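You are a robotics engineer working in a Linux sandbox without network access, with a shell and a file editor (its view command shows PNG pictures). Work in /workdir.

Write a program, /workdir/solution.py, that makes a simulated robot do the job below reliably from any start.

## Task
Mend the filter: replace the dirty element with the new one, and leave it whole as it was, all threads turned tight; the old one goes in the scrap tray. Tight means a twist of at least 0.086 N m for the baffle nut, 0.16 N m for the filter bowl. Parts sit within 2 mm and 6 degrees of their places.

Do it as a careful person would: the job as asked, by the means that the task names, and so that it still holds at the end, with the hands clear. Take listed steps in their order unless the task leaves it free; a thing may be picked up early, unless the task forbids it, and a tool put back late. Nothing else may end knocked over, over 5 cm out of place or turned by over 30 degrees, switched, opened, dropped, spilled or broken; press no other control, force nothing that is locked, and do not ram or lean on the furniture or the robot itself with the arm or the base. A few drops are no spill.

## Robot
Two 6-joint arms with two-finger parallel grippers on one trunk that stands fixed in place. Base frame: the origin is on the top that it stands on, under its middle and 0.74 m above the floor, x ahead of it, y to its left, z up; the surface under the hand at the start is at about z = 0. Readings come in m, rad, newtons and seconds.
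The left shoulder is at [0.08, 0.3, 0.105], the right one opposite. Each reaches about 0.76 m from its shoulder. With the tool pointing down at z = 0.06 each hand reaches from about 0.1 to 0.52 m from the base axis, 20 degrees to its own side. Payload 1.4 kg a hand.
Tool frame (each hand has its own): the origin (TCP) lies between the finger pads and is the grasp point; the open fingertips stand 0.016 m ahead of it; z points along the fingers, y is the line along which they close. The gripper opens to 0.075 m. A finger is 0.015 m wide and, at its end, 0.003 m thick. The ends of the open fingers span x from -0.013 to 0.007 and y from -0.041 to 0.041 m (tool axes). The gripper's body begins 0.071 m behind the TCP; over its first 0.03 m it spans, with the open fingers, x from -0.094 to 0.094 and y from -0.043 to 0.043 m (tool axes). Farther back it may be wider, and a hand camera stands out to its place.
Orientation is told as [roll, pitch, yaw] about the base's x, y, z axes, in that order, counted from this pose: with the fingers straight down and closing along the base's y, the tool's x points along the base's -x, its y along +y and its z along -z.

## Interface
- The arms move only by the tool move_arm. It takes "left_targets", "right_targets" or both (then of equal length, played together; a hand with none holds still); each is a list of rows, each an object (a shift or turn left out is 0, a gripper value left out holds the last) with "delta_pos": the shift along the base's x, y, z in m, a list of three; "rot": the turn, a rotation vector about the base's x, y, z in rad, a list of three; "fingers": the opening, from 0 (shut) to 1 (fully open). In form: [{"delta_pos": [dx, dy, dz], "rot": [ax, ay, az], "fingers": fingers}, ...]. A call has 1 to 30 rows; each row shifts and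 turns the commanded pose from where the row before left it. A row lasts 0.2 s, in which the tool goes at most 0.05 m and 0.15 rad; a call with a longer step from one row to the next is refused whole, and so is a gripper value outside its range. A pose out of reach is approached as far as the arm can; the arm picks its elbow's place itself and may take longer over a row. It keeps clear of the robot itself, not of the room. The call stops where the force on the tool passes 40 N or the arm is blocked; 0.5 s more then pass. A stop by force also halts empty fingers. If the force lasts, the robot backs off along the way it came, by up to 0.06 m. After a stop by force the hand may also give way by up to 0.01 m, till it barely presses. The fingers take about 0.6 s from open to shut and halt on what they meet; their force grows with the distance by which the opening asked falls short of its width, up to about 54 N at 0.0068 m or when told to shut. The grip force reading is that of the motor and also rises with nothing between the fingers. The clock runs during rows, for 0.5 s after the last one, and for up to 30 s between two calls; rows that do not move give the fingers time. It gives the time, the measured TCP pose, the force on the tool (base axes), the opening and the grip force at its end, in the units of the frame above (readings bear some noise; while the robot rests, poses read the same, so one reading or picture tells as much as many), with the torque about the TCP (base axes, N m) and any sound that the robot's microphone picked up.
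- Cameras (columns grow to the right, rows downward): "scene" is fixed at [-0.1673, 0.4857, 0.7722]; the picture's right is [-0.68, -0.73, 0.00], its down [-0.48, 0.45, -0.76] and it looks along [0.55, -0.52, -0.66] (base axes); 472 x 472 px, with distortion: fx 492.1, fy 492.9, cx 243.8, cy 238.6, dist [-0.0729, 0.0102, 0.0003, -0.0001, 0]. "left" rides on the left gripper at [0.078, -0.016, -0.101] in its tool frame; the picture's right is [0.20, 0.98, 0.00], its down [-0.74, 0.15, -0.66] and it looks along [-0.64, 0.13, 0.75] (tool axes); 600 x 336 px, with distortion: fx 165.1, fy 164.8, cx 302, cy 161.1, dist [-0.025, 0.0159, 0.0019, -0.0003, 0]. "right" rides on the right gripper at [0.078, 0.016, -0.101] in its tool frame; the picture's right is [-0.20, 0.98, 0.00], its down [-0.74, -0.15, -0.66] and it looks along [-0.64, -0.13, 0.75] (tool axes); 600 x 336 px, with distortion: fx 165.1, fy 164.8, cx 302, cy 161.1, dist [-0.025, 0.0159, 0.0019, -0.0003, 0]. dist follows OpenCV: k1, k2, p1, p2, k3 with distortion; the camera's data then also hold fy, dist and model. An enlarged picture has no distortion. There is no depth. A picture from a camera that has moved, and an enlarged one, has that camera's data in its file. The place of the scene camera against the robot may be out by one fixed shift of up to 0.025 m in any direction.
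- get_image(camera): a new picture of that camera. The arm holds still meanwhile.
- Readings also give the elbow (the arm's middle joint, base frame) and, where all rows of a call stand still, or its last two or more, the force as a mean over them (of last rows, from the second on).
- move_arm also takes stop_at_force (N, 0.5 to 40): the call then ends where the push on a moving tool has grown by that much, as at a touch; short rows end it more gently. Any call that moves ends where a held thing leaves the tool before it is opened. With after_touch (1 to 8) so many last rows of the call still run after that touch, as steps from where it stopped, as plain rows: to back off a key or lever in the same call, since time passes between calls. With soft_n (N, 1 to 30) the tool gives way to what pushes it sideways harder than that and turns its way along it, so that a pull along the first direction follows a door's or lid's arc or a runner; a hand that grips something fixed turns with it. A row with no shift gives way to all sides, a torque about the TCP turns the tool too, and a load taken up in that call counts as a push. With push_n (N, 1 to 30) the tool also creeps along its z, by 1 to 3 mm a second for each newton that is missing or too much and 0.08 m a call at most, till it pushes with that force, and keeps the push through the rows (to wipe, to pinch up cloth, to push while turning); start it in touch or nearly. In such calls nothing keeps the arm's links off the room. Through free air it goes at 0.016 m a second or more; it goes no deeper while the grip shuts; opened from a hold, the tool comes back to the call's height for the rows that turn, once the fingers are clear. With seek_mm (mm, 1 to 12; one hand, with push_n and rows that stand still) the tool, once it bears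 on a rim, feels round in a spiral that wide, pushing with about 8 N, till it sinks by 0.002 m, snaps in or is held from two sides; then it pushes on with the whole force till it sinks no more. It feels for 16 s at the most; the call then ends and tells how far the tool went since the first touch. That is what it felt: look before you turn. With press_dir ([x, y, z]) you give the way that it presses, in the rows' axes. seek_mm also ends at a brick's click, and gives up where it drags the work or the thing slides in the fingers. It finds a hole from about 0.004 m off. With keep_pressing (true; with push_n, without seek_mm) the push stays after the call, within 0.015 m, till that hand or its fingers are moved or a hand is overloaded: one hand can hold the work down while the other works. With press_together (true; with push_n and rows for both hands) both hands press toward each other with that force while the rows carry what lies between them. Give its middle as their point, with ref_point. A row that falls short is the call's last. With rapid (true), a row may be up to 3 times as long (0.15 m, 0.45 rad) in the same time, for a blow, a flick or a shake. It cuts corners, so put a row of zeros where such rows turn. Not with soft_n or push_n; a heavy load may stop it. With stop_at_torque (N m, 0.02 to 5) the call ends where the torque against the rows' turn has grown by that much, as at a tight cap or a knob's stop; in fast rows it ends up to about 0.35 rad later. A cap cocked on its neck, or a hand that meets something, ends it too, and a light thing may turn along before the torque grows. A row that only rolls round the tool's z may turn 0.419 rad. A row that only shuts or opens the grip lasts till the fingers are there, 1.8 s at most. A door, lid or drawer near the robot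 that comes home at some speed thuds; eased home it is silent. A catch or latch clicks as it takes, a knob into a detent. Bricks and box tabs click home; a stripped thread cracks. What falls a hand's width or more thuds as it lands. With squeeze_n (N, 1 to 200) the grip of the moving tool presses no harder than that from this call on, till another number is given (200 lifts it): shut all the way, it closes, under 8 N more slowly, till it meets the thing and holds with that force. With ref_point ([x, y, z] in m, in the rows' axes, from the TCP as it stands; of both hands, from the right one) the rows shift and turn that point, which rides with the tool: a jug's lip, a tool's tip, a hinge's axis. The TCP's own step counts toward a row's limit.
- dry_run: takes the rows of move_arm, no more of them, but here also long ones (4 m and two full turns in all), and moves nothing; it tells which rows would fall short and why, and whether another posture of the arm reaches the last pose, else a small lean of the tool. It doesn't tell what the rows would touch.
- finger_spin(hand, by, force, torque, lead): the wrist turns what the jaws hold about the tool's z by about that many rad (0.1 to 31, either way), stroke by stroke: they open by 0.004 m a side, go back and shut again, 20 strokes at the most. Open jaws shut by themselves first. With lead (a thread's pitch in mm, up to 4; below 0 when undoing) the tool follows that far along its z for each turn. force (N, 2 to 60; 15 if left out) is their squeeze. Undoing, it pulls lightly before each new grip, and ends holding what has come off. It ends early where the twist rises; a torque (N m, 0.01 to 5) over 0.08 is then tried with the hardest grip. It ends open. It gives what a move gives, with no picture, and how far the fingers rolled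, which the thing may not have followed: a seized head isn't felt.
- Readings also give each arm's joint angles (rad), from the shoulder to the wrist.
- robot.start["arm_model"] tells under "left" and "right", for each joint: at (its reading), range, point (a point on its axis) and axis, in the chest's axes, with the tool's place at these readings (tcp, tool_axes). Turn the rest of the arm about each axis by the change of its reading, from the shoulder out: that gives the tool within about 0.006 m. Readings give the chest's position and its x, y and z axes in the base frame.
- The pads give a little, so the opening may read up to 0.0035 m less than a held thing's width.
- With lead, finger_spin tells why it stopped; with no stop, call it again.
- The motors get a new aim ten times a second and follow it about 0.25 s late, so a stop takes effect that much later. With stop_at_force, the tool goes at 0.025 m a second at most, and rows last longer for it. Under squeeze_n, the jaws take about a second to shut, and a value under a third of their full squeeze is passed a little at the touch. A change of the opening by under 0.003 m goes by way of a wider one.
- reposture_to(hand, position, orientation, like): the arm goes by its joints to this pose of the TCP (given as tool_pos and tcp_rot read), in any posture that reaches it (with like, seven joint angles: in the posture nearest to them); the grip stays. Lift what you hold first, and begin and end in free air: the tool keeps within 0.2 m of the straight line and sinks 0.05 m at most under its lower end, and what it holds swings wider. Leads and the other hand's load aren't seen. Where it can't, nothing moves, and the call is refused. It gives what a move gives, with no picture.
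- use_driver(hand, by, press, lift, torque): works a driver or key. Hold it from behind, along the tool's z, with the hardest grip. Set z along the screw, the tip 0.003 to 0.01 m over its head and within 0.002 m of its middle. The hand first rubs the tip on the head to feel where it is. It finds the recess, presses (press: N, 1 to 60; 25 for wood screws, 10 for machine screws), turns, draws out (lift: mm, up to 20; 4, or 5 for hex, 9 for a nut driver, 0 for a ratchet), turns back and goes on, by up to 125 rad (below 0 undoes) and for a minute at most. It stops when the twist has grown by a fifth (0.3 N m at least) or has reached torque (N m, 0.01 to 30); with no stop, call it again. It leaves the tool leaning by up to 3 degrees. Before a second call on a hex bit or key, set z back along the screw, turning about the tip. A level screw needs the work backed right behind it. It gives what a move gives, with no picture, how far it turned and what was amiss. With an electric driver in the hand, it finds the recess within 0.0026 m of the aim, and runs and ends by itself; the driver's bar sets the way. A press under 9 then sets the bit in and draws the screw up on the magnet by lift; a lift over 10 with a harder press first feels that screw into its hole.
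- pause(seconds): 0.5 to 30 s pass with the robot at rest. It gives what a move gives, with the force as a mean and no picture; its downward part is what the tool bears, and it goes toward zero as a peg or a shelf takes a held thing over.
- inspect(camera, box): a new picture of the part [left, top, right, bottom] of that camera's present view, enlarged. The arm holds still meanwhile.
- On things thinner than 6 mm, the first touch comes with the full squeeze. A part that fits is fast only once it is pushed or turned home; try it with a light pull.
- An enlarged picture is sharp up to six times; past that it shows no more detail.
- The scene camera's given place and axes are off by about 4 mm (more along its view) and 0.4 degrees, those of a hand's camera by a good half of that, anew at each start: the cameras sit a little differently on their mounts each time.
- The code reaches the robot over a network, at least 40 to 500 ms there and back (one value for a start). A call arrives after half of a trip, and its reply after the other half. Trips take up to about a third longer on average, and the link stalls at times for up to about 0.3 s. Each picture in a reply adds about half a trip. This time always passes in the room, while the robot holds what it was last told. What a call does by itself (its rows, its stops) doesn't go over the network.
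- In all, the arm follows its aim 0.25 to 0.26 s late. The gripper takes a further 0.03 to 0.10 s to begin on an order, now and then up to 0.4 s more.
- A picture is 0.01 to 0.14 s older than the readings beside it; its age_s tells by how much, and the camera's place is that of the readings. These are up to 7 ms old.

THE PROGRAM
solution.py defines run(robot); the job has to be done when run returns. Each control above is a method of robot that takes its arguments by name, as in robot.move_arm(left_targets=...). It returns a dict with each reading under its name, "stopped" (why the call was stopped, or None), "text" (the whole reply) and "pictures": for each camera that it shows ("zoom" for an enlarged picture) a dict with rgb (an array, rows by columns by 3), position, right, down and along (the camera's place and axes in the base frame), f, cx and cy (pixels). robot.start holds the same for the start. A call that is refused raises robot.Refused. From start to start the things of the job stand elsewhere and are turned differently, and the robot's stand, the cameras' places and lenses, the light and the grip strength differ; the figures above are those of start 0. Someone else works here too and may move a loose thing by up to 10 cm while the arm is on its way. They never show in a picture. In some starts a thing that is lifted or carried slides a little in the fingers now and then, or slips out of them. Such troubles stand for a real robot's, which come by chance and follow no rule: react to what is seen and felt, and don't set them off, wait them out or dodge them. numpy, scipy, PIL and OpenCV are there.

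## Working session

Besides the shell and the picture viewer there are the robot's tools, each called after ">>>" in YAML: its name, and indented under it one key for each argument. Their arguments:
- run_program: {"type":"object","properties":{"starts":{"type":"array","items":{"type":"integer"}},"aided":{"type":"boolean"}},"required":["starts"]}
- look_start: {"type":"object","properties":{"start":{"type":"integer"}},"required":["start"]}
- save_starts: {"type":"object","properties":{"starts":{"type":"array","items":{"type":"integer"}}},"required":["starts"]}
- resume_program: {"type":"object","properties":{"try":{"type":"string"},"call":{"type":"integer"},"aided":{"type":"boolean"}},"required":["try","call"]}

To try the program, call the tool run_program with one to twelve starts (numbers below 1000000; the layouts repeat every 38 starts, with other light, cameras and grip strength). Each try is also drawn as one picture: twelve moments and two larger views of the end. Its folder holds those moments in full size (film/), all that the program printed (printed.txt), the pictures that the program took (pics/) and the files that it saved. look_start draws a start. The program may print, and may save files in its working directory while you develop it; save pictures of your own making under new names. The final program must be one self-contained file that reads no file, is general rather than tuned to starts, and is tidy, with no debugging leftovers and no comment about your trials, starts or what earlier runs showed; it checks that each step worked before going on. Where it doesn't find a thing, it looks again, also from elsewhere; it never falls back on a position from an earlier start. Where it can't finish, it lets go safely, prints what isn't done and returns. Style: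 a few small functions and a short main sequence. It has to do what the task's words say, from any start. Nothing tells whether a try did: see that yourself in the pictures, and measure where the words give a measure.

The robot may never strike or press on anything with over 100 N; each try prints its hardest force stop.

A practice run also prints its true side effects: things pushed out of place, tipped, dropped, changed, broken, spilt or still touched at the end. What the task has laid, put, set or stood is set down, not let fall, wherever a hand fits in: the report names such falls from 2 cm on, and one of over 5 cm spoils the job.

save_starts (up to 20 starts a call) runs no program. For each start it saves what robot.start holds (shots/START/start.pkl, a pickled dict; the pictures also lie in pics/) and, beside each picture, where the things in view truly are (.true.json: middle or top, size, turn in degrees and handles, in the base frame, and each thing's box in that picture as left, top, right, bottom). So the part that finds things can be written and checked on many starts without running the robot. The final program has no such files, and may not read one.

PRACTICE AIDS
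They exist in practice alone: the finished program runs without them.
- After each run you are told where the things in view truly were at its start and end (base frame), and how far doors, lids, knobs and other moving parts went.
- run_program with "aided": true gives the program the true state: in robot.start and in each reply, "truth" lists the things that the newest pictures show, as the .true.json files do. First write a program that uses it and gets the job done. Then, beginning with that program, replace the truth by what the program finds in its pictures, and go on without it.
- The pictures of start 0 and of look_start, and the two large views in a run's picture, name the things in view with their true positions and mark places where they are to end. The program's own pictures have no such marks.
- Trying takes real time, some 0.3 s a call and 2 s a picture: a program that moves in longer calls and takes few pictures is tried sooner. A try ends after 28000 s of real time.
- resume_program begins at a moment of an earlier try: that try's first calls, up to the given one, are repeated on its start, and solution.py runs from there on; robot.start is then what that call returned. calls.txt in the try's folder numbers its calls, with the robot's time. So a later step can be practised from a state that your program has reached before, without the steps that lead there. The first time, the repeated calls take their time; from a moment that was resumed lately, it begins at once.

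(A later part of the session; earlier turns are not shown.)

```bash
cd /workdir && sed -n 420,860p job.py
```

```text
        prior = np.linalg.inv(np.diag(doubt ** 2) if doubt.ndim == 1 else doubt)
        x = np.zeros(6)

        def linearise():
            T = guess @ nudge(x)
            edges = model(view.eye(T))
            uv = np.array([view.pixel(edges[:, :3], U) for U in guess @ nudge(x + 1e-5 * np.eye(7, 6))])
            return T, edges, np.moveaxis(uv[:6] - uv[6], 0, -1) / 1e-5

        if search:
            T, edges, J = linearise()
            J = J.mean(0)
            x = np.linalg.solve(J.T @ J + prior, J.T @ best_shift(view, edges, T, search))
        for s in np.r_[np.geomspace(spread, 0.7, 10), 0.7, 0.7]:
            T, edges, J = linearise()
            uv, along, out = drawn(view, edges, T)
            miss, weight = nearest_edges(view, uv, along, out, edges[:, 9].astype(int), s)
            J, dx = np.einsum("nk,nkj->nj", out, J), np.zeros(6)
            for _ in range(4):
                w = weight / (1 + ((miss - J @ dx) / s) ** 2) ** 2 / (2 * s) ** 2
                self.cov = np.linalg.inv(J.T @ (J * w[:, None]) + prior)
                dx = self.cov @ (J.T @ (w * miss) - prior @ x)
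            x = x + dx
        self.T, self.coloured = guess @ nudge(x), (uv - 3 * out)[edges[:, 9] == edges[:, 9].max()]
        self.score = (weight * (abs(miss) < 1)).sum() / max(view.holds(uv).sum(), 0.6 * len(uv))


def best_fit(view, model, guesses, doubt, **options):
    return max((Fit(view, model, guess, doubt, **options) for guess in guesses), key=lambda fit: fit.score)


# One arm with its camera


class Arm:
    """Moves an arm by its true poses: those read, corrected by the errors that pictures of the filter have shown.

    The errors are offsets of the joints (6), their sag (3), the tool's misplacement (6) and the filter's place (3).
    """

    JOINTS = [0, 1, 3, 4, 5, 6]
    FRICTION = np.array([5, 9.5, 10, 7, 6.5, 7]) / 1000
    DOUBT = np.diag(np.r_[0.03, [0.04] * 4, 0.06, [0.04] * 3, [0.003] * 3, [0.008] * 3, 0.03, 0.03, 0.2] ** 2)

    def __init__(self, robot, side):
        self.robot, self.side, self.reply, self.heard = robot, side, robot.start, ""
        model, chest = robot.start["arm_model"][side], np.array(robot.start["chest position"])
        self.home, self.range, points, axes = (np.array(model[key])[self.JOINTS] for key in ("at", "range", "point", "axis"))
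        self.points, self.axes, self.base = points + chest, unit(axes), points[0] + chest
        self.tool = frame(model["tcp"] + chest, Rotation.from_matrix(np.array(model["tool_axes"]).T).as_matrix())
        self.lens = View(robot.start["pictures"][side])
        self.mount, self.table = inv(self.tool) @ self.lens.T, None
        self.errors, self.doubt = np.zeros(18), self.DOUBT
        self.q, self.aim, self.drag = self.home, self.home, np.zeros(6)

    def chain(self, q):
        T, points, axes = np.eye(4), [], []
        for i in range(6):
            points.append(np.broadcast_to(T[..., :3, :3] @ self.points[i] + T[..., :3, 3], q.shape[:-1] + (3,)))
            axes.append(np.broadcast_to(T[..., :3, :3] @ self.axes[i], q.shape[:-1] + (3,)))
            R = turn((q[..., i] - self.home[i])[..., None] * self.axes[i])
            T = T @ frame(self.points[i] - R @ self.points[i], R)
        return T @ self.tool, np.stack(points, -2), np.stack(axes, -2)

    def read_pose(self, q):
        return self.chain(q)[0]

    def true_pose(self, q, errors=None):
        e = self.errors if errors is None else errors
        T, points, axes = self.chain(q)
        weight = T @ [-0.044, 0, -0.13, 1]
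        sag = e[..., 6:9] * np.cross(axes, weight[..., None, :3] - points)[..., 1:4, 2]
        sag = np.concatenate([0 * sag[..., :1], sag, 0 * sag[..., :2]], -1)
        return self.read_pose(q + e[..., :6] + sag) @ nudge(e[..., 9:15])

    @property
    def pose(self):
        return self.true_pose(self.q)

    def bearing(self, p):
        return np.arctan2(p[..., 1] - self.base[1], p[..., 0] - self.base[0])

    def posture(self, bearing, roll):
        """Joints that hold the hand high and near, looking down."""
        bearing, roll = np.broadcast_arrays(bearing * np.sign(self.axes[0, 2]), roll * np.sign(self.axes[5, 2]))
        return np.stack([bearing, *np.multiply.outer([-0.25, 1.75, 1.45, 1.57], np.ones(roll.shape)), roll], -1)

    def joints(self, T, q=None, pose=None):
        """Joints for these poses; not a number where there are none."""
        if q is None:
            bearing = self.bearing(T[..., :3, 3])
            q = self.posture(bearing, wrapped(yaw_of(T) - bearing))
        for _ in range(25):
            now, points, axes = self.chain(q)
            miss = step((pose or self.true_pose)(q), T)
            if abs(miss).max() < 2e-5:
                break
            J = np.concatenate([np.cross(axes, now[..., None, :3, 3] - points), axes], -1)
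            dq = np.linalg.solve(J @ np.swapaxes(J, -1, -2) + 1e-4 * np.eye(6), J @ miss[..., None])[..., 0]
            q = q + dq / np.maximum(1, abs(dq).max(-1, keepdims=True) / 0.5)
        return np.where(abs(miss).max(-1, keepdims=True) < 1e-3, q, np.nan)

    def slack(self, q):
        return np.nan_to_num(np.minimum(q - self.range[:, 0], self.range[:, 1] - q).min(-1), nan=-9)

    def reach(self, poses, free=False):
        """Joints for a row of poses, with the hand leaning outward by as little as the wrist needs.

        In free air it may lean far, and gives way outward as it does.
        """
        leans = np.r_[0, np.geomspace(0.012, 1.2, 24) if free else np.geomspace(0.01, 0.13, 10)][:, None, None]
        out = leans * unit((poses[:, :3, 3] - self.base) * [1, 1, 0])
        q = self.joints(frame(poses[:, :3, 3] + 0.06 * free * out, turn(np.cross(out, Z)) @ poses[:, :3, :3]))
        fits = self.slack(q) > 0.025
        if not fits.any(0).all():
            raise Setback("a place is out of reach")
        return q[fits.argmax(0), np.arange(len(poses))]

    def column(self, T, heights):
        """Joints for a way through free air at these heights over a pose."""
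        return self.reach(raised(T, np.array(heights)), free=True)

    def allowed(self, T):
        """Whether the robot would let the hand come down to this pose without meeting its own body."""
        try:
            down = self.column(T, [0.1, 0.05, 0])
        except Setback:
            return False
        way = [*np.linspace(self.aim, self.posture(self.bearing(T[:3, 3]), 0.0), 12), *down]
        return "fall short" not in self.robot.dry_run(**{self.side + "_targets": self.rows(way)})["text"]

    def rows(self, way):
        poses = self.read_pose(np.array(way))
        return [{"delta_pos": d[:3].tolist(), "rot": d[3:].tolist()} for d in step(poses[:-1], poses[1:])]

    def reading(self, name):
        return self.reply[f"{self.side}_{name}"]

    def send(self, rows, **options):
        self.reply = self.robot.move_arm(**{self.side + "_targets": rows}, **options)
        self.heard += self.reply["text"].partition("heard")[2]
        R = Rotation.from_euler("xyz", self.reading("tcp_rot")).as_matrix() @ DOWN
        rough = np.array(self.reading("joint angles"))[self.JOINTS]
        fine = self.joints(frame(self.reading("tool_pos"), R), rough, self.read_pose)
        self.q = np.where(np.isnan(fine), rough, fine)
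        if self.reply["stopped"]:
            self.aim, self.drag = self.q, np.zeros(6)
        return self.reply["stopped"]

    def follow(self, path, gap=None, bound=False, **options):
        """Run through joint positions, one a row, leading each joint by its friction; false if a twist ended it.

        A move that ends bound, in touch with something, leaves its push standing for the next one to take back.
        """
        last, limit = self.aim - self.FRICTION * self.drag, np.array([0.048, 0.147]) * (3 if options.get("rapid") else 1)
        while len(path):
            aims = [self.aim]
            while len(path) and len(aims) < 28:
                self.drag = np.clip(self.drag + (path[0] - last) / 0.003, -1, 1)
                aim = path[0] + self.FRICTION * self.drag
                d = step(*self.read_pose(np.array([aims[-1], aim])))
                aims += list(np.linspace(aims[-1], aim, int(max(np.linalg.norm(d.reshape(2, 3), axis=1) / limit)) + 2)[1:])
                last, path = path[0], path[1:]
            rows = self.rows(aims)
            if gap is not None:
                rows[0]["fingers"] = min(gap / 0.075, 1.0)
            if stopped := self.send(rows, **options):
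                if "stop_at_torque" in options:
                    return False
                raise Setback(stopped)
            self.aim = aims[-1] if bound else self.q + self.FRICTION * self.drag
        return True

    def straight(self, T, pace=0.02, **options):
        now = self.pose
        d = step(now, T)
        n = int(max(np.linalg.norm(d[:3]) / pace, np.linalg.norm(d[3:]) / 0.1)) + 1
        s = np.arange(1, n + 1)[:, None] / n
        self.follow(self.reach(frame(now[:3, 3] + s * d[:3], turn(s * d[3:]) @ now[:3, :3])), **options)

    def settle(self, T, within=0.0008, tries=3, **options):
        def miss():
            return np.linalg.norm((self.pose - T)[:3, 3] * [1, 1, 0.5])

        for _ in range(tries):
            if miss() > within:
                self.straight(T, **options)
        if miss() > 0.006:
            raise Setback("the hand does not get to its place")

    def swing(self, stops, **options):
        """Go by the joints through these joint positions, at an even pace."""
        dense = np.vstack([np.linspace(a, b, 8) for a, b in zip([self.q, *stops], stops)])
        poses = self.read_pose(dense)
        sizes = np.linalg.norm(step(poses[:-1], poses[1:]).reshape(-1, 2, 3), axis=2)
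        rows = np.r_[0, np.cumsum((sizes / [0.032, 0.12]).max(1))]
        at = np.linspace(0, rows[-1], int(rows[-1]) + 2)[1:]
        self.follow(np.transpose([np.interp(at, rows, joint) for joint in dense.T]), **options)

    def fingers(self, gap, **options):
        self.send([{"fingers": min(gap / 0.075, 1.0)}], **options)

    def look(self, at=None, radius=None):
        """A picture from the hand, whole or enlarged about a point, with the camera's corrected place."""
        self.lens.T = self.pose @ self.mount
        if at is None:
            picture = self.robot.get_image(camera=self.side)["pictures"][self.side]
        else:
            size = self.lens.size
            half = np.clip(radius * self.lens.f[0] / carry(inv(self.lens.T), at)[2], 28, size[1] / 2) * size / size[1]
            middle = np.clip(self.lens.pixel(at), half, size - half)
            box = np.round(np.r_[middle - half, middle + half]).astype(int).tolist()
            picture = self.robot.inspect(camera=self.side, box=box)["pictures"]["zoom"]
        view = View(picture)
        view.T = self.lens.T
        view.table = self.table = view.table_tone() if self.table is None else self.table
        return view

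    def find_mount(self):
        """Measure where the camera sits from the fingers in its picture."""
        view, gap = self.look(self.pose[:3, 3], 0.04), self.reading("finger_gap")
        fit = Fit(view, lambda eye: finger_edges(gap), self.pose, [0.003] * 3 + [1e-4] * 3, search=30)
        if fit.score > 0.5:
            self.mount = inv(fit.T) @ view.T
        return fit.score > 0.5

    def head(self, errors=None):
        """The filter's place."""
        e = self.errors if errors is None else errors
        return standing(e[..., 15:] * [1, 1, 0], e[..., 17])

    def calibrate(self, view, model, search):
        """Fit the filter in a fresh picture and correct the errors by it, as in a Kalman filter."""
        def seen(errors):
            return inv(self.true_pose(self.q, errors) @ self.mount) @ self.head(errors)

        def slopes(errors):
            return offset(seen(errors), seen(errors + 1e-5 * np.eye(18))).T / 1e-5

        doubt = self.doubt + np.diag(np.r_[[0.002] * 6, [0] * 3, [0.0003] * 3, [0] * 6] ** 2)
        H = slopes(self.errors)
        fit = Fit(view, model, self.head(), H @ doubt @ H.T + np.diag([0.001] * 3 + [0.005] * 3) ** 2, search)
        sure = fit.score > (0.45 if search > 30 else 0.36)
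        if sure:
            measured, errors = inv(view.T) @ fit.T, self.errors
            noise = fit.cov + np.diag([0.0002] * 3 + [0.004] * 3) ** 2
            for _ in range(3):
                H = slopes(errors)
                gain = doubt @ H.T @ np.linalg.inv(H @ doubt @ H.T + noise)
                errors = self.errors + gain @ (offset(seen(errors), measured) + H @ (errors - self.errors))
            self.errors, self.doubt = errors, doubt - gain @ H @ doubt
        return sure

    def sight_filter(self):
        """Forget the errors and look for the filter by its red guard. Unlike a drawing of it, it has table around it."""
        self.errors, self.doubt = np.zeros(18), self.DOUBT
        for spot in self.look().spots(GUARD.colour, GUARD.radius, 0.08)[:3]:
            view, model = self.look(spot - 0.03 * Z, 0.1), filter_edges(WHOLE)
            guesses = standing(spot * [1, 1, 0], np.arange(8) * np.pi / 4)
            fit = best_fit(view, model, guesses, [0.02, 0.02, 0.02, 0.05, 0.05, 0.3], search=45, spread=8)
            if fit.score > 0.5 and view.shows("table", view.pixel(circle(0.065, 0, ANY)[:, :3], fit.T)).mean() > 0.2:
                self.errors[15:] = *fit.T[:2, 3], yaw_of(fit.T)
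                return self.calibrate(view, model, search=60)
        return False


# What stands in the way


def hand_points(gap):
    """Points on the outside of the hand, in the tool's frame."""
    finger = [(0.006, 0.003, 0.016), (-0.003, 0.003, 0.016), (-0.013, 0.006, 0), (-0.03, 0.01, -0.02), (-0.05, 0.015, -0.038),
              (-0.072, 0.018, -0.047), (-0.096, 0.02, -0.05), (0.006, 0.012, -0.02), (0.006, 0.028, -0.055)]
    fingers = [(x, s * (gap / 2 + y), z) for x, y, z in finger for s in (1, -1)]
    body = [(x, y, -0.06) for x in np.linspace(-0.094, 0.008, 5) for y in (-0.043, 0, 0.043)]
    camera = [(x, y, -0.09) for x in (0.04, 0.07, 0.1) for y in (-0.035, 0, 0.035)]
    return np.array(fingers + body + camera)


class Room:
    """A map of where bare table has been seen. Anything else is taken to rise steeply from its border."""

    CELL, CORNER = 0.005, np.array([-0.1, -0.9, 0])

    def __init__(self):
        self.cells = self.CORNER + self.CELL * np.dstack([*np.indices((170, 360)), np.zeros((170, 360))])
        self.bare = np.zeros(self.cells.shape[:2], bool)
        self.margin = self.fresh = np.zeros(self.bare.shape)  # how far the bare table reaches: ever, and when last seen

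    def note(self, view, head):
        uv = view.pixel(self.cells)
        seen = (view.shows("table", uv) | view.shows("yellow", uv)) & (span(self.cells, view.eye()) < 0.5)
        self.bare |= ndimage.binary_opening(seen, np.ones((3, 3)))
        self.fresh = self.CELL * ndimage.distance_transform_edt(ndimage.binary_closing(seen))
        unknown = ~self.bare & (self.cells[..., 0] > 0.12) & (span(self.cells, head) > 0.06)
        unknown = ndimage.binary_opening(unknown, np.ones((7, 7)))
        self.margin = self.CELL * (ndimage.distance_transform_edt(~unknown) - ndimage.distance_transform_edt(unknown))

    def leeway(self, P):
        """How far points are from the border of the bare table, seen from above; negative over the unknown."""
        cell = np.clip((P - self.CORNER)[..., :2] / self.CELL + 0.5, 0, np.array(self.bare.shape) - 1).astype(int)
        return self.margin[cell[..., 0], cell[..., 1]]

    def clearance(self, P, posts):
        """Distance of points from the unknown and from upright cylinders, given as (foot, radius, height)."""
        room = self.leeway(P) + np.maximum(P[..., 2] - 0.02, 0) / 2
        for foot, radius, height in posts:
            beyond = np.array([span(P, foot) - radius, P[..., 2] - height])
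            room = np.minimum(room, np.hypot(*np.maximum(beyond, 0)) + np.minimum(beyond.max(0), 0))
        return room


# The job

LOOKOUTS = [(0, 1.4), (0, 0), (0, -1.4), (-0.7, -0.7), (-0.7, 1.4), (0.7, 0.7), (0.7, -1.4), (1.1, 0), (-1.1, 0)]
SWEEP = 1.9  # a stroke rolls the hand from this far to one side to as far to the other
YAWS = np.linspace(-1.8, 1.8, 25)
OPENING = 0.026  # by how much the open fingers are wider than the part
CLEAR, FAIR = 0.8, 0.6  # how well an outline matches, as a share of the usual


class Job:
    def __init__(self, robot):
        self.arms = [Arm(robot, side) for side in ("left", "right")]
        self.arm, self.room = self.arms[0], Room()
        self.stack = dict(WHOLE)  # the parts on the filter, with the heights of their feet
        self.place, self.lean = {}, {}  # where the loose things rest, and how far from upright
        self.spoilt = []  # posts where something unseen may lie
        self.load, self.held = None, GUARD.held()  # the part in the hand, and its pose in the tool's frame

    @property
    def axis(self):
        return self.arm.head()[:3, 3]

    @property
    def top(self):
        return max([STUD_TOP] + [z + part.height for part, z in self.stack.items()])

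    @property
    def roll(self):
        return wrapped(yaw_of(self.arm.pose) - self.arm.bearing(self.axis))

    @property
    def foot(self):
        return (self.arm.pose @ self.held)[:3, 3]

    def over(self, z, roll):
        """The hand's pose that brings the foot of its part onto the filter's axis, rolled from straight ahead."""
        return carrying(self.held, self.axis + np.multiply.outer(z, Z), self.arm.bearing(self.axis) + roll)

    # Finding the way

    def body(self):
        """Posts for the robot's trunk, the bases of its arms and its idle hand."""
        idle = [(arm.pose[:3, 3], 0.07, 1) for arm in self.arms if arm is not self.arm]
        return [(np.zeros(3), 0.065, 1)] + [(arm.base, 0.04, 0.13) for arm in self.arms] + idle

    def posts(self, without=None):
        posts = [(self.axis, 0.04, 0.045)]
        if without is not self.stack:
            posts += [(self.axis, max([0.005] + [part.radius for part in self.stack]), self.top)]
        for thing, T in self.place.items():
            if thing is TRAY:
                posts += [(p, 0.002, TRAY.height) for p in carry(T, tray_edges(np.zeros(3))[::3, :3])]
            elif thing is not without:
                posts.append((T[:3, 3], thing.radius, thing.height))
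        return posts

    def choose(self, poses, cost, gap, lift, without=None):
        """The index of the cheapest of these poses that the arm reaches with room around the hand, best also lifted."""
        arm, points = self.arm, carry(poses, hand_points(gap))
        slack, lifted = arm.slack(arm.joints(np.array([poses, raised(poses, lift)])))
        room, own = (self.room.clearance(points, posts).min(-1) for posts in (self.posts(without), self.body()))
        cost = cost + 150 * np.maximum(0.02 - np.minimum(room, own), 0) + 10 * np.maximum(0.08 - np.minimum(slack, lifted), 0)
        fair = np.argwhere((slack > 0.03) & (lifted > -0.1) & (room > 0.003))
        for index in sorted(map(tuple, fair), key=cost.__getitem__)[:125]:
            if arm.allowed(poses[index]):
                return index
        raise Setback("the hand has no room or does not reach")

    def travel(self, goal, gap=None):
        """Go up, across over everything, and down to a pose."""
        arm, now, hang = self.arm, self.arm.pose, 0.016
        if self.load:
            hang = np.linalg.norm(self.held[:3, 3]) + np.clip(self.load.height - self.load.grip, 0.005, 0.025)
        level = max(self.top + hang + 0.015, goal[2, 3]) if span(now[:3, 3], goal[:3, 3]) > 0.015 else goal[2, 3]
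        up = arm.column(now, np.linspace(0, level - now[2, 3], 4)[1:]) if now[2, 3] < level else arm.q[None]
        down = arm.column(goal, np.linspace(level - goal[2, 3], 0, 4))
        arm.swing([*up, *self.crossing(np.array([up[-1], down[0]]), hang), *down], gap=gap)

    def crossing(self, ends, hang):
        """Two stops between these joint positions, drawn in as far as keeps the hand from sweeping over the unknown."""
        arm, pulls = self.arm, np.linspace(0, 1, 5)
        stops = ends + np.multiply.outer(pulls, arm.posture(0, 0) - ends) * [0, 1, 1, 1, 1, 0]
        ways = np.vstack([np.linspace(a, b, 9) for a, b in ((ends[0], stops[:, 0]), (stops[:, 0], stops[:, 1]), (stops[:, 1], ends[1]))])
        points = carry(arm.true_pose(ways), np.vstack([hand_points(arm.reading("finger_gap")), hang * Z]))
        room = self.room.clearance(points, self.posts() + self.body()).min((0, 2))
        swept = (np.maximum(0.015 - self.room.leeway(points[1:]), 0) * span(points[1:], points[:-1])).sum(0).max(-1)
        return stops[np.argmin(100 * np.maximum(0.012 - room, 0) + 400 * swept + 0.2 * pulls)]

    # Looking

    def choose_arm(self):
        """Look with both hands from one lookout after another; the arm nearer the filter gets the job."""
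        for arm in self.arms:
            arm.swing([arm.q - 0.25 * np.eye(6)[1]])
        for bearing, roll in LOOKOUTS * 2:
            near = {}
            for arm in self.arms:
                arm.swing([arm.posture(bearing, -roll * np.sign(arm.base[1]))], gap=0.075)
                if arm.sight_filter() and span(arm.head()[:3, 3], arm.base) < 0.42:
                    near[arm] = span(arm.head()[:3, 3], arm.base)
            if near:
                self.arm = min(near, key=near.get)
                if self.measure_arm():
                    return self.arm
        raise Setback("the filter is not to be seen")

    def measure_arm(self):
        """Learn the arm's errors from pictures of its fingers and of the filter; true if enough of them fit."""
        arm, good = self.arm, 0
        for idle in set(self.arms) - {arm}:
            idle.swing([idle.posture(0, 0)])
        for lookout in LOOKOUTS:
            if arm.find_mount():
                break
            arm.swing([arm.posture(*lookout)])
        for height, roll, tilt in [(0.19, 0, 0.3), (0.17, 1.5, 0), (0.17, 0, 0.55), (0.17, -1.5, 0)] * 2:
            arm.swing(arm.column(hand_pose(self.axis, arm.bearing(self.axis) + roll, tilt), [height]))
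            good += self.see_filter(search=60, radius=0.085)
            if good in (0, 4):
                break
        return good == 4

    def survey(self):
        arm, views = self.choose_arm(), []
        for bearing, roll in ((-0.9, -1.0), (-0.9, 0.6), (0, -1.4), (0.9, -0.6), (0.9, 1.0), (0, 1.4)):
            arm.swing([arm.posture(bearing, roll)])
            views.append((arm.q, arm.look()))
            if views[-1][1].holds(views[-1][1].pixel(self.axis)):
                self.see_filter(search=45, radius=0.085)
```

```bash
cd /workdir && sed -n 860,1300p job.py; cat wrap.py
```

```text
                self.see_filter(search=45, radius=0.085)
        for q, view in views:
            view.T = arm.true_pose(q) @ arm.mount
            self.room.note(view, self.axis)
        self.search([NEW, TRAY])

    def search(self, things, last=None):
        """Look from here and then from one lookout after another, mapping the table, until these things are found.

        A first round asks for a clear match, a second for a fair one. A thing lost at a last pose may have toppled.
        """
        arm = self.arm
        toward = [] if last is None else [(np.clip(arm.bearing(last[:3, 3]), -1.2, 1.2), roll) for roll in (1.4, -1.4, 0)]
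        for demand, lookout in product((CLEAR, FAIR), [None] + toward + LOOKOUTS):
            if lookout:
                self.travel(arm.true_pose(arm.posture(*lookout)))
            view = arm.look()
            self.room.note(view, self.axis)
            things = [thing for thing in things if not self.identify(thing, view, last, demand)]
            if not things:
                return
        raise Setback(f"the {things[0].name} is not to be seen")

    def identify(self, thing, wide, last, demand):
        """Whether one of the patches of its colours in a picture is the thing."""
        leans, yaw = ([0], 0.0) if last is None else (thing.leans(), yaw_of(last))
        for colour, radius, height in thing.patches():
            spots = [spot for spot in wide.spots(colour, radius, height) if span(spot, self.axis) > 0.035 and spot[0] > 0]
            for spot in spots[:3]:
                view, guesses = self.arm.look(spot, thing.height + thing.radius + 0.015), {}
                for lean in leans:
                    patch = carry(thing.resting(lean), height * Z)
                    yaws = yaw + np.arange(12 if lean or thing is TRAY else 1) * np.pi / 6
                    guesses[lean] = standing(view.on_plane(view.pixel(spot), patch[2]), yaws) @ frame(-patch)
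                if self.measure(thing, view, guesses, demand):
                    return True
        return False

    def confirm(self, thing):
        """Whether a loose thing is still about where it was; if not, it is searched for."""
        T, lean = self.place[thing], self.lean[thing]
        view = self.arm.look(carry(T, thing.height / 2 * Z), max(thing.radius, thing.height / 2) + 0.035)
        there = self.measure(thing, view, {lean: [T]}, FAIR)
        if not there:
            self.search([thing], last=T)
        return there

    def measure(self, thing, view, guesses, demand):
        """Fit a loose thing from these guesses for each lean, and note its place if it is there."""
        found = []
        for lean, poses in guesses.items():
            doubt = [0.008, 0.008, 0.005, 0.01, 0.01, 0.3 if lean or thing is TRAY else 1e-4]
            fit = best_fit(view, partial(placed, thing.edges, thing.resting(lean)), poses, doubt, search=54)
            quality = fit.score / thing.match[lean > 0]
            if quality > demand and view.shows(thing.colour, fit.coloured).mean() > 0.3:
                found.append((quality, lean, standing(fit.T[:3, 3], yaw_of(fit.T))))
        if found:
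            _, self.lean[thing], self.place[thing] = max(found, key=lambda entry: entry[0])
        return bool(found)

    def height_on_filter(self, part):
        """The height at which the part is seen on the filter, or None."""
        seat = self.arm.head() @ frame(part.seat * Z)
        view = self.arm.look(carry(seat, part.height / 2 * Z), part.height / 2 + 0.025)
        fit = best_fit(view, part.edges, raised(seat, np.array([0, 0.007])), [0.001, 0.001, 0.004, 0.01, 0.01, 1e-4], search=24)
        if fit.score > 0.35 and view.shows(part.colour, fit.coloured).mean() > 0.2:
            return fit.T[2, 3]

    def locate(self, part):
        """Find a part anew, on the filter or else on the table."""
        last = self.place.pop(part, self.arm.pose @ self.held)
        self.stack.pop(part, None)
        self.travel(hand_pose(self.axis + 0.17 * Z, self.arm.bearing(self.axis), 0.3))
        self.see_filter()
        z = self.height_on_filter(part)
        if z is None:
            self.search([part], last)
        else:
            self.stack[part] = z

    def see_filter(self, search=24, radius=0.065):
        arm, whole = self.arm, filter_edges(self.stack)

        def model(eye):
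            if not self.load:
                return whole(eye)
            return past_cylinder(whole(eye), eye, self.load.radius + 0.001, 0, self.load.height, load)

        load = inv(arm.head()) @ arm.pose @ self.held if self.load else None
        return arm.calibrate(arm.look(self.axis + 0.04 * Z, radius), model, search)

    def check_grip(self):
        excess = self.arm.reading("finger_gap") - self.load.width
        if not -0.003 < excess < (0.012 if self.lean.get(self.load) else 0.003):
            raise Setback(f"the {self.load.name} is not in the fingers as it should be")

    def see_load(self):
        """Measure how the part sits in the fingers, through which it may have slid."""
        self.check_grip()
        part, guess = self.load, self.arm.pose @ frame(-self.held[1, 3] * Y) @ self.held
        view = self.arm.look(carry(guess, part.height / 2 * Z), part.height / 2 + 0.025)
        axes = np.kron(np.eye(2), self.held[:3, :3].T)
        doubt = axes @ np.diag([0.003, 0.0006, 0.003, 0.01, 0.06, 0.01]) ** 2 @ axes.T
        feet = self.arm.pose[2, 3] - np.arange(part.grip - 0.004, part.height + 0.012, 0.004)
        fit = best_fit(view, part.edges, raised(guess, feet - guess[2, 3]), doubt, search=24)
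        if fit.score < 0.35:
            raise Setback(f"the {part.name} sits askew in the fingers")
        self.held = inv(self.arm.pose) @ fit.T

    # Taking and putting

    def grip(self, part):
        self.arm.fingers(0, squeeze_n=part.squeeze)
        self.load = part
        self.check_grip()
        if part in self.stack:
            self.held = inv(self.arm.pose) @ standing(self.axis + self.stack[part] * Z, yaw_of(self.arm.pose @ self.held))

    def release(self):
        self.arm.fingers(self.load.width + OPENING)
        self.load = None

    def rise(self, height):
        self.arm.swing(self.arm.column(self.arm.pose, np.linspace(0, height, 4)[1:]))

    def tilt_for(self, part):
        """The hand's tilt in taking a part; for the dirty element, as much as lets it reach the tray."""
        beyond = span(self.place[TRAY][:3, 3], self.arm.base) - 0.49 if part is OLD else 0
        return part.tilt + np.clip(4 * beyond, 0, 0.4)

    def grasps(self, part):
        """Poses in which to take a loose part, and their costs. A lying one is taken aslant, from behind its top."""
        T, lean = self.place[part], self.lean[part]
        if not lean:
            more = np.array([0, 0.2, 0.4, -0.3, -0.5])[:, None]
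            poses = carrying(part.held(self.tilt_for(part) + more), T[:3, 3], self.arm.bearing(T[:3, 3]) + YAWS)
            return poses, 4 * abs(more) + 0.3 * abs(YAWS)
        tilts = np.array([0.72, -0.55, 0.45, -0.3, 0.15, -0.05])
        point = carry(part.resting(lean), min(0.7 * part.height, part.grip) * Z)
        ends = standing(np.zeros(3), np.array([[0], [np.pi * (part in (OLD, NEW))]]))
        poses = T @ ends @ hand_pose(point, np.pi * (tilts > 0), tilts) @ frame(min(point[2] - 0.02, 0) * Z)
        return poses, -5 * abs(tilts)

    def pick_up(self, part):
        """Take a loose part; one that lies is stood up first."""
        arm, gap, hover = self.arm, part.width + OPENING, part.height - part.grip + 0.035
        for _ in range(7):
            poses, cost = self.grasps(part)
            planned = poses[self.choose(poses, cost, gap, 0.02, without=part)]
            self.held = inv(planned) @ self.place[part]
            self.travel(raised(planned, hover), gap)
            if not self.confirm(part):
                continue
            grasp = self.place[part] @ inv(self.held)
            if np.linalg.norm(step(planned, grasp) * [1, 1, 1, 0.04, 0.04, 0.04]) > 0.009:
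                continue
            arm.straight(raised(grasp, hover - 0.02))
            arm.settle(grasp, within=0.0015, tries=2, pace=0.01)
            self.grip(part)
            del self.place[part]
            if not self.lean[part]:
                return
            tilt = -np.arcsin(grasp[2, 0])
            self.held = part.held(np.clip(tilt - np.sign(tilt) * np.pi / 2, -0.63, 0.8))
            self.park(part)
        raise Setback(f"the {part.name} does not keep still")

    def take_off(self, part):
        arm, ahead, foot = self.arm, self.arm.bearing(self.axis), self.axis + self.stack[part] * Z
        rolls = np.array([-SWEEP]) if part.turns else YAWS
        tilts = self.tilt_for(part) + np.array([0] if part.turns else [0, 0.15, 0.3])[:, None]
        clear = max([STUD_TOP] + [z + inner.height for inner, z in self.stack.items() if inner is not part]) + 0.005
        poses, gap = carrying(part.held(tilts), foot, ahead + rolls), part.width + OPENING
        grasp = poses[self.choose(poses, 2 * tilts + 0.5 * abs(rolls), gap, clear - foot[2], without=self.stack)]
        self.held, roll = inv(grasp) @ standing(foot), wrapped(yaw_of(grasp) - ahead)
        self.travel(raised(grasp, self.top + 0.025 - grasp[2, 3]), gap)
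        self.see_filter()
        arm.settle(self.over(foot[2], roll), within=0.0015, tries=2, pace=0.012)
        self.grip(part)
        if part.turns:
            self.unscrew(part)
        arm.straight(self.over(clear, self.roll), pace=0.008)
        self.check_grip()
        del self.stack[part]

    def bring(self, feet, cost):
        """Carry the part to just over the best of these spots; gives that spot and the hand's yaw."""
        yaws = self.arm.bearing(feet)[:, None] + YAWS
        poses = carrying(self.held, feet[:, None], yaws)
        best = self.choose(poses, cost[:, None] + 0.3 * abs(YAWS), self.load.width + OPENING, 0.02)
        self.travel(raised(poses[best], 0.045))
        return feet[best[0]], yaws[best]

    def let_go(self):
        """Take back any push, open, and lift the fingers clear of the part."""
        height = self.load.height + 0.035 - (self.arm.pose[2, 3] - self.foot[2])
        self.arm.straight(self.arm.pose)
        self.release()
        self.rise(height)

    def set_down(self, foot, yaw):
        """Lower the part step by step until the hand lags behind and pushes, and let go.

        An early touch is put down to the part having slid in the fingers, but it takes a second try to be sure.
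        """
        arm, part = self.arm, self.load
        arm.swing(arm.column(carrying(self.held, foot, yaw), [0.035]))
        free = arm.reading("wrist_force")[2]
        for z in np.r_[0.029, 0.022, np.arange(0.016, -0.07, -0.004)]:
            arm.swing(arm.column(carrying(self.held, foot, yaw), [z]), bound=True)
            early, push = self.foot[2] - foot[2], arm.reading("wrist_force")[2] - free
            if (early - z) / 0.012 + push / 8 > 1:
                break
        self.held = inv(arm.pose) @ raised(arm.pose @ self.held, np.clip(early, -0.008, 0.008) - early)
        if early > 0.018:
            self.spoilt.append((foot, 0.02, 0.03))
            raise Setback(f"the {part.name} touches down too early")
        self.place[part], self.lean[part] = standing(self.foot, yaw_of(arm.pose @ self.held)), 0
        self.let_go()
        self.confirm(part)

    def park(self, part):
        """Stand the part on a spot that is seen to be free, well away from other things and from the robot."""
        self.room.note(self.arm.look(), self.axis)
        feet, fresh = self.room.cells[::4, ::4].reshape(-1, 3), self.room.fresh[::4, ::4].ravel()
        room = self.room.clearance(feet, self.posts() + self.body() + self.spoilt)
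        stretch = abs(span(feet, self.arm.base) - 0.28)
        fair = (room > part.radius + 0.02) & (stretch < 0.1) & (feet[:, 0] > 0.14) & (span(feet, self.axis) > 0.11)
        fair &= span(feet, self.place[TRAY][:3, 3]) > TRAY.radius
        cost = 30 * np.maximum(0.08 - room, 0) + 30 * np.maximum(part.radius + 0.01 - fresh, 0)
        cost += 10 * np.maximum(0.12 - self.room.leeway(feet), 0) + 8 * np.maximum(0.22 - feet[:, 0], 0)
        cost = (cost + 2 * span(feet, self.axis) + 3 * stretch)[fair]
        best = cost.argsort()[:12]
        self.set_down(*self.bring(feet[fair][best], cost[best]))

    def scrap(self, part):
        inside = np.array([(x, y, TRAY_FLOOR) for x in (-0.018, 0, 0.018) for y in (-0.01, 0, 0.01)])
        for _ in range(4):
            tray = self.place[TRAY]
            foot, yaw = self.bring(carry(tray, inside), 30 * span(inside, np.zeros(3)))
            if self.confirm(TRAY):
                self.set_down(carry(self.place[TRAY] @ inv(tray), foot), yaw)
                break
        if self.load or (abs(carry(inv(self.place[TRAY]), self.place[part][:3, 3])[:2]) > [0.043, 0.033]).any():
            raise Setback(f"the {part.name} is not in the tray")

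    # Threads and seats

    def stroke(self, z, roll, **options):
        """Roll the hand about the filter's axis, easing in and out."""
        start = self.roll
        s = (1 - np.cos(np.linspace(0, np.pi, int(abs(roll - start) / 0.27) + 2)[1:])) / 2
        return self.arm.follow(self.arm.reach(self.over(z, start + s * (roll - start))), rapid=True, **options)

    def regrip(self, part, roll):
        self.release()
        self.held = part.held()
        self.stroke(self.stack[part], roll)
        self.arm.settle(self.over(self.stack[part], roll), within=0.0015, tries=2)
        self.grip(part)

    def comes_off(self):
        """Pull lightly; a part that its thread holds is let down again."""
        before = self.arm.pose
        self.arm.straight(raised(before, 0.007), pace=0.004, bound=True)
        if self.arm.pose[2, 3] - before[2, 3] > 0.004:
            return True
        self.arm.straight(before)
        return False

    def unscrew(self, part):
        if self.stack[part] != part.seat and self.comes_off():
            return
        for _ in range(2 * part.turns + 4):
            self.stack[part] = min(self.stack[part] + part.pitch * SWEEP / np.pi, part.seat + part.turns * part.pitch)
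            self.stroke(self.stack[part], SWEEP, bound=True)
            if self.comes_off():
                return
            self.regrip(part, -SWEEP)
        raise Setback(f"the {part.name} does not come off")

    def tighten(self, part):
        """Turn on in small steps; true once the twist has read tight twice running."""
        count = 0
        for roll in np.arange(self.roll, -SWEEP - 0.1, -0.06)[1:9]:
            self.arm.follow(self.arm.reach(self.over(self.stack[part], roll)[None]), bound=True)
            count = count + 1 if self.arm.reading("moment")[2] > part.twist else 0
            if count == 2:
                return True
        return False

    def screw_home(self, part):
        turned = 2 * SWEEP
        for _ in range(2 * part.turns + 4):
            self.regrip(part, SWEEP)
            self.stack[part] = max(self.stack[part] - part.pitch * SWEEP / np.pi, part.seat)
            easy = self.stroke(self.stack[part], -SWEEP, bound=True, stop_at_torque=0.6 * part.twist)
            tight = not easy and self.tighten(part)
            turned += SWEEP - self.roll
            if tight and turned > 0.75 * 2 * np.pi * part.turns:
                self.stack[part] = part.seat
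                return
            if tight:
                raise Setback(f"the {part.name} jams before it is home")
        raise Setback(f"the {part.name} does not get tight")

    def press_home(self, part):
        """Push the part down to its seat; the guard has to be heard snapping in."""
        self.arm.heard = ""
        for depth in (0.004, 0.009, 0.014):
            self.arm.straight(self.over(part.seat - depth, self.roll), pace=0.005, bound=True)
            if part is not GUARD or "snap" in self.arm.heard:
                self.stack[part] = part.seat
                return
        raise Setback(f"the {part.name} does not snap in")

    def enters(self, part, roll, aside):
        """Lower the part onto the filter; true if it has gone on, or its thread has caught."""
        self.arm.settle(frame(aside) @ self.over(part.mouth + 0.004, roll), pace=0.012)
        self.arm.straight(frame(aside) @ self.over(part.mouth - 0.009, roll), pace=0.003, bound=True)
        self.check_grip()
        if not part.turns:
            return self.foot[2] < part.mouth - 0.005
        self.stroke(self.foot[2] - 0.004, -SWEEP, bound=True)
        if self.comes_off():
            return False
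        self.stack[part] = part.seat + (part.turns - SWEEP / np.pi) * part.pitch
        return True

    def mount(self, part):
        hover, rolls = self.top + 0.01, np.array([SWEEP]) if part.turns else YAWS
        if not part.turns:
            rolls = np.r_[rolls, wrapped(yaw_of(inv(self.held)) - self.arm.bearing(self.axis))]
        poses = self.over(part.seat, rolls)
        cost = abs(yaw_of(poses @ self.held)) if part is GUARD else abs(rolls)
        roll = rolls[self.choose(poses, cost, part.width + OPENING, hover - part.seat, without=self.stack)]
        for attempt in range(6):
            self.travel(self.over(hover, roll))
            self.see_load()
            self.see_filter()
            if self.enters(part, roll, turn(2.4 * attempt * Z) @ (0.0004 * attempt * X)):
                break
        else:
            raise Setback(f"the {part.name} does not go on")
        (self.screw_home if part.turns else self.press_home)(part)
        self.let_go()
        self.see_filter()
        z = self.height_on_filter(part)
        if z is None or z > part.seat + 0.004:
            raise Setback(f"the {part.name} is not seen in its seat")

    # Whole steps

    def free_hand(self):
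        """Stand down what the hand still carries, or else open it and lift it clear."""
        if not self.load:
            return
        self.arm.fingers(0)
        if self.load not in self.stack and self.arm.reading("finger_gap") > 0.005:
            self.park(self.load)
        else:
            self.release()
            self.rise(0.04)

    def move(self, part, deliver):
        """Take a part from where it is and deliver it. After a setback, find it anew and start over."""
        for attempt in range(6):
            try:
                if attempt:
                    self.free_hand()
                    self.locate(part)
                (self.take_off if part in self.stack else self.pick_up)(part)
                return deliver(part)
            except (Setback, self.arm.robot.Refused) as setback:
                print(f"Setback with the {part.name}: {setback}")
        raise Setback(f"too many setbacks with the {part.name}")

    def withdraw(self):
        """Stand down whatever is still held, and lift the hand clear of the work."""
        for _ in range(4):
            try:
                self.free_hand()
                return self.travel(self.arm.true_pose(self.arm.posture(0, 0)))
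            except Exception as trouble:
                print(f"Setback in withdrawing: {trouble}")


def steps(job):
    return [
        ("find the filter, the new element and the scrap tray", job.survey),
        ("take off the bowl guard", lambda: job.move(GUARD, job.park)),
        ("unscrew the filter bowl", lambda: job.move(BOWL, job.park)),
        ("unscrew the baffle nut", lambda: job.move(NUT, job.park)),
        ("put the dirty element in the scrap tray", lambda: job.move(OLD, job.scrap)),
        ("put on the new element", lambda: job.move(NEW, job.mount)),
        ("screw the baffle nut tight", lambda: job.move(NUT, job.mount)),
        ("screw the filter bowl tight", lambda: job.move(BOWL, job.mount)),
        ("put on the bowl guard", lambda: job.move(GUARD, job.mount)),
    ]


def run(robot):
    job = Job(robot)
    todo = steps(job)
    try:
        while todo:
            todo[0][1]()
            todo.pop(0)
        print("The filter is mended.")
    except Exception as trouble:
        print(f"Stopped: {trouble}. Not done: " + "; ".join(name for name, _ in todo) + ".")
    job.withdraw()
"""dev wrapper: logging, overlays, checkpoints"""
import sys,os,pickle,time,functools,traceback
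sys.path.insert(0,'/workdir')
import numpy as np, cv2
import job as J
np.set_printoptions(linewidth=220,suppress=True,precision=3)
S=dict(n=0,truth={},job=None,k=0,t=0,depth=0,views=[])
LOG=open('log.txt','w')
def log(*a):
    print(f"[{S['n']} {S['t']:.0f}]",*a,file=LOG,flush=True)
class Count:
    def __init__(s,robot): s._r=robot;s.start=robot.start;s.Refused=robot.Refused;note(robot.start)
    def __getattr__(s,k):
        f=getattr(s._r,k)
        def g(**kw):
            S['n']+=1;r=f(**kw);note(r)
            if S['t']-S.get('t0',0)>S.get('limit',380): raise RuntimeError('step too long')
            if r.get('stopped'): log('  STOP',r['stopped'][:110])
            if 'short' in r['text'] and (k!='dry_run' or S.get('verbose')): log('  SHORT',k,r['text'][:r['text'].find('short')+330].replace('\n',' ')[-500:],[r.get(s+'_joint angles') for s in ('left','right')])
            if 'heard' in r['text']: log('  HEARD',r['text'].partition('heard')[2][:60].split('\n')[0])
            return r
        return g
def note(r):
    S['t']=r.get('t',S['t'])
    for t in r.get('truth',[]):
        o=S['truth'].get(t['name'])
        if 'centre' in t and o and t['name'] not in ('bowl guard','filter bowl','baffle nut','dirty element','new element') and np.linalg.norm(np.subtract(o[0],t['centre']))>0.0025:
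            log('  BYSTANDER',t['name'],mm(np.subtract(t['centre'],o[0])),'since',o[3])
        if t['name']=='bowl guard' and 'centre' in t and abs(t['centre'][2]-0.074)<0.001 and 'axis' not in S: S['axis0']=np.array(t['centre'])*[1,1,0]
        if 'centre' in t: S['truth'][t['name']]=(t['centre'],t['yaw'],t['tilt'],S['n'])
def tr(thing): return S['truth'].get(thing.name)
def mm(v): return (np.asarray(v)*1000).round(1).tolist()
_V=J.View.__init__
def vinit(self,picture,*a):
    _V(self,picture,*a);self.rgb=picture['rgb'];self.n=S['n']
J.View.__init__=vinit
def overlay(view,model,T,k=1.5):
    im=cv2.resize(view.rgb,None,fx=k,fy=k,interpolation=cv2.INTER_CUBIC)
    e=model(view.eye(T));uv,al,out=J.drawn(view,e,T);m,w=J.nearest_edges(view,uv,al,out,e[:,9].astype(int),.7)
    for u,o,ww in zip(uv,m,w):
        if abs(u).max()<5000: cv2.circle(im,tuple(np.round((u+.5)*k-.5).astype(int).tolist()),1,(0,255,0) if ww>.4 and abs(o)<1 else (255,0,255),-1)
    return im
def report(view,model,guess,fit,tag):
    d=J.offset(guess,fit.T)
    log(f'  fit {tag} {fit.score:.2f} d',mm(fit.T[:3,3]-guess[:3,3]),np.degrees(d[3:]).round(1).tolist())
    os.makedirs('ov',exist_ok=True);S['k']=S['k']+1 if S.get('kn')==view.n else 0;S['kn']=view.n;cv2.imwrite(f'ov/{view.n:03d}_{tag}{S["k"] or ""}.jpg',overlay(view,model,fit.T)[...,::-1])
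_F=J.Fit.__init__
def finit(self,view,model,guess,*a,**k):
    _F(self,view,model,guess,*a,**k);self.guess=guess
    if not S.get('quiet'): report(view,model,guess,self,sys._getframe(1).f_code.co_name)
J.Fit.__init__=finit
_B=J.best_fit
def bfit(view,model,*a,**k):
    S['quiet']=1;f=_B(view,model,*a,**k);S['quiet']=0;report(view,model,f.guess,f,sys._getframe(1).f_code.co_name);return f
J.best_fit=bfit
_L=J.Arm.look
def look(self,*a,**k):
    v=_L(self,*a,**k);S['views'].append((v.n,self.side,v.T,v.table,self.pose));return v
J.Arm.look=look
def state(j):
    a=j.arm;r=a.reply;T=a.pose;s=f"tcp {mm(T[:3,3])} roll {j.roll:.2f} lean {np.degrees(np.arccos(-T[2,2])):.0f} gap {a.reading('finger_gap')} F {a.reading('wrist_force')} Mz {a.reading('moment')[2]}"
    if j.load: s+=f" foot-axis {mm(j.foot-j.axis)}"
    return s
def traced(cls,name,full=True):
    f=getattr(cls,name)
    @functools.wraps(f)
    def g(self,*a,**k):
        args=[x.name for x in a if isinstance(x,J.Thing)]
        try: r=f(self,*a,**k)
        except J.Setback as e:
            if not hasattr(e,'seen'): e.seen=1;log('SETBACK in',name,e,state(self))
            raise
        things=[x for x in a if isinstance(x,J.Thing)] or ([self.load] if self.load else [])
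        extra=''
        if name in('measure','see_load','height_on_filter') and things:
            t=things[0];T=self.arm.pose@self.held if name=='see_load' else self.place[t]@t.resting(self.lean[t]) if t in self.place else None
            extra=f"est {None if T is None else mm(J.carry(T,t.height/2*J.Z))} lean {self.lean.get(t,0):.1f} true {tr(t)}"+(f' z {r}' if name[0]=='h' else '')
            if name=='see_load': extra+=f" held {mm(self.held[:3,3])} {np.degrees(self.held[:2,2]).round(1).tolist()}"
        log(name,*args,'' if r is None or not isinstance(r,(bool,np.bool_)) else bool(r),state(self) if full else '',extra)
        return r
    setattr(cls,name,g)
for n in 'travel grip comes_off tighten enters press_home stroke pick_up take_off set_down free_hand let_go'.split():
    if hasattr(J.Job,n): traced(J.Job,n)
for n in 'measure see_load height_on_filter search'.split(): traced(J.Job,n,False)
_FO=J.Arm.follow
def follow(self,path,*a,**k):
    j=S['job'];g=S.get('axis')
    if g is not None and self is j.arm and len(path):
        q=np.vstack([np.linspace(a_,b_,3) for a_,b_ in zip([self.q,*path],path)])
        P=J.carry(self.true_pose(q),J.hand_points(self.reading('finger_gap')))
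        b=lambda p:np.arctan2(*(p-self.base)[1::-1])
        P=(P-j.axis)@J.turn((b(g)-b(j.axis))*J.Z).T+g
        for n,(c,yaw,*_) in S['truth'].items():
            if 'leaflet' not in n: continue
            L=(P-np.array(c)*[1,1,0])@J.turn(np.radians(yaw+90)*J.Z)
            d=np.array([(-(L[...,0]+0.0965)*0.266+L[...,2]*0.132)/0.297,abs(L[...,1])-0.21,L[...,2]-0.266,L[...,0]-0.0965])
            d=np.linalg.norm(np.maximum(d,0),axis=0)+np.minimum(d.max(0),0)
            if d.min()<0.012: log('  NEAR',n,mm(d.min()),'point',int(d.min(0).argmin()),sys._getframe(2).f_code.co_name,'y',mm(L.reshape(-1,3)[d.argmin()]))
    return _FO(self,path,*a,**k)
J.Arm.follow=follow
_LG=J.Job.let_go
def letgo(self):
    log('  touch',self.load.name,mm(self.foot[2]),'Fz',self.arm.reading('wrist_force')[2]);return _LG(self)
J.Job.let_go=letgo
_CR=J.Job.crossing
def crossing(self,ends,hang):
    r=_CR(self,ends,hang);S['pull']=abs(r-ends)[:,1].max()/abs(self.arm.posture(0,0)-ends)[:,1].max()
    if S['pull']>0.01: log('  pull',round(S['pull'],2))
    return r
J.Job.crossing=crossing
def draw_map(j,name):
    r=j.room;im=np.zeros(r.bare.shape+(3,),np.uint8);im[r.bare]=(90,60,30);im[r.margin<0]=(60,60,160);im[~r.bare&(r.margin>=0)]=(120,120,120)
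    im=cv2.resize(im,None,fx=2,fy=2,interpolation=cv2.INTER_NEAREST)
    px=lambda p:tuple(int(v) for v in ((np.asarray(p)-r.CORNER)[1::-1]/r.CELL*2+1))
    for p,rad,h in j.posts()+j.body(): cv2.circle(im,px(p),max(1,int(rad/r.CELL*2)),(0,255,255),1)
    for n,(c,yaw,*_) in S['truth'].items():
        cv2.circle(im,px(c),2,(0,255,0),-1)
        if 'leaflet' in n:
            R=J.turn(np.radians(yaw)*J.Z);cv2.polylines(im,[np.array([px(c+R@[x,y,0]) for x,y in((.21,.0965),(-.21,.0965),(-.21,-.0965),(.21,-.0965))])],True,(0,255,0))
    cv2.imwrite(name,im[::-1,::-1])
def checkpoint(j,name):
    rs=[a.robot for a in j.arms]
    for a in j.arms: a.robot=None
    pickle.dump((j,S['n'],S['truth']),open(f'ck_{name}.pkl','wb'))
    for a,r in zip(j.arms,rs): a.robot=r
J.Thing.__reduce__=lambda s:(thing_named,(s.name,))
def thing_named(n): return next(t for t in (J.GUARD,J.BOWL,J.NUT,J.OLD,J.NEW,J.TRAY) if t.name==n)
def go(robot,first=0,last=99,ck=None,hook=None):
    robot=Count(robot)
    if ck:
        j,S['n'],S['truth']=pickle.load(open(ck,'rb'))
        for a in j.arms: a.robot=robot
    else: j=J.Job(robot)
    S['job']=j;S['t']=robot.start['t']
    try:
        for i,(name,act) in list(enumerate(J.steps(j)))[first:last]:
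            S['t0']=S['t'];log('=== STEP',i,name);checkpoint(j,i)
            if i>0: S['axis']=S.get('axis0')
            if hook: hook(j,i)
            act();draw_map(j,'map.png')
            if i==0: log('side',j.arm.side,'axis',mm(j.axis),'true',tr(J.GUARD))
        checkpoint(j,'end')
        if last>9: j.withdraw()
        print('DONE t',round(S['t']),'calls',S['n'])
    except Exception as e:
        log(traceback.format_exc());print('FAILED',repr(e)[:200],'t',round(S['t']),'call',S['n'])
    pickle.dump(S['views'],open('views.pkl','wb'))


def dropper(plan):
    """plan: {step: n}: open the fingers in the n-th loaded travel of that step, part of the way along."""
    T=J.Job.travel;state=dict(step=None,n=0)
    def travel(self,goal,gap=None):
        if self.load and state['step'] in plan and not self.lean.get(self.load):
            frac,wait=plan.pop(state['step'])
            sw=self.arm.swing
            def swing(stops,**k):
                n=max(1,int(round(frac*len(stops))));sw(stops[:n])
                a=self.arm;rs=np.random.RandomState(S['n']);d=rs.randn(3)*[1,1,0];d=d/np.linalg.norm(d)*wait
                a.send([dict(delta_pos=d.tolist(),fingers=1.0),dict(delta_pos=d.tolist()),dict(delta_pos=(-d).tolist()),dict(delta_pos=(-d).tolist(),fingers=0.)]+[{}]*4)
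                log('DROPPED',self.load.name);raise J.Setback('dropped on purpose')
            self.arm.swing=swing
            try: return T(self,goal,gap)
            finally: del self.arm.swing
        return T(self,goal,gap)
    J.Job.travel=travel
    def hook(j,i): state['step']=i
    return hook
```

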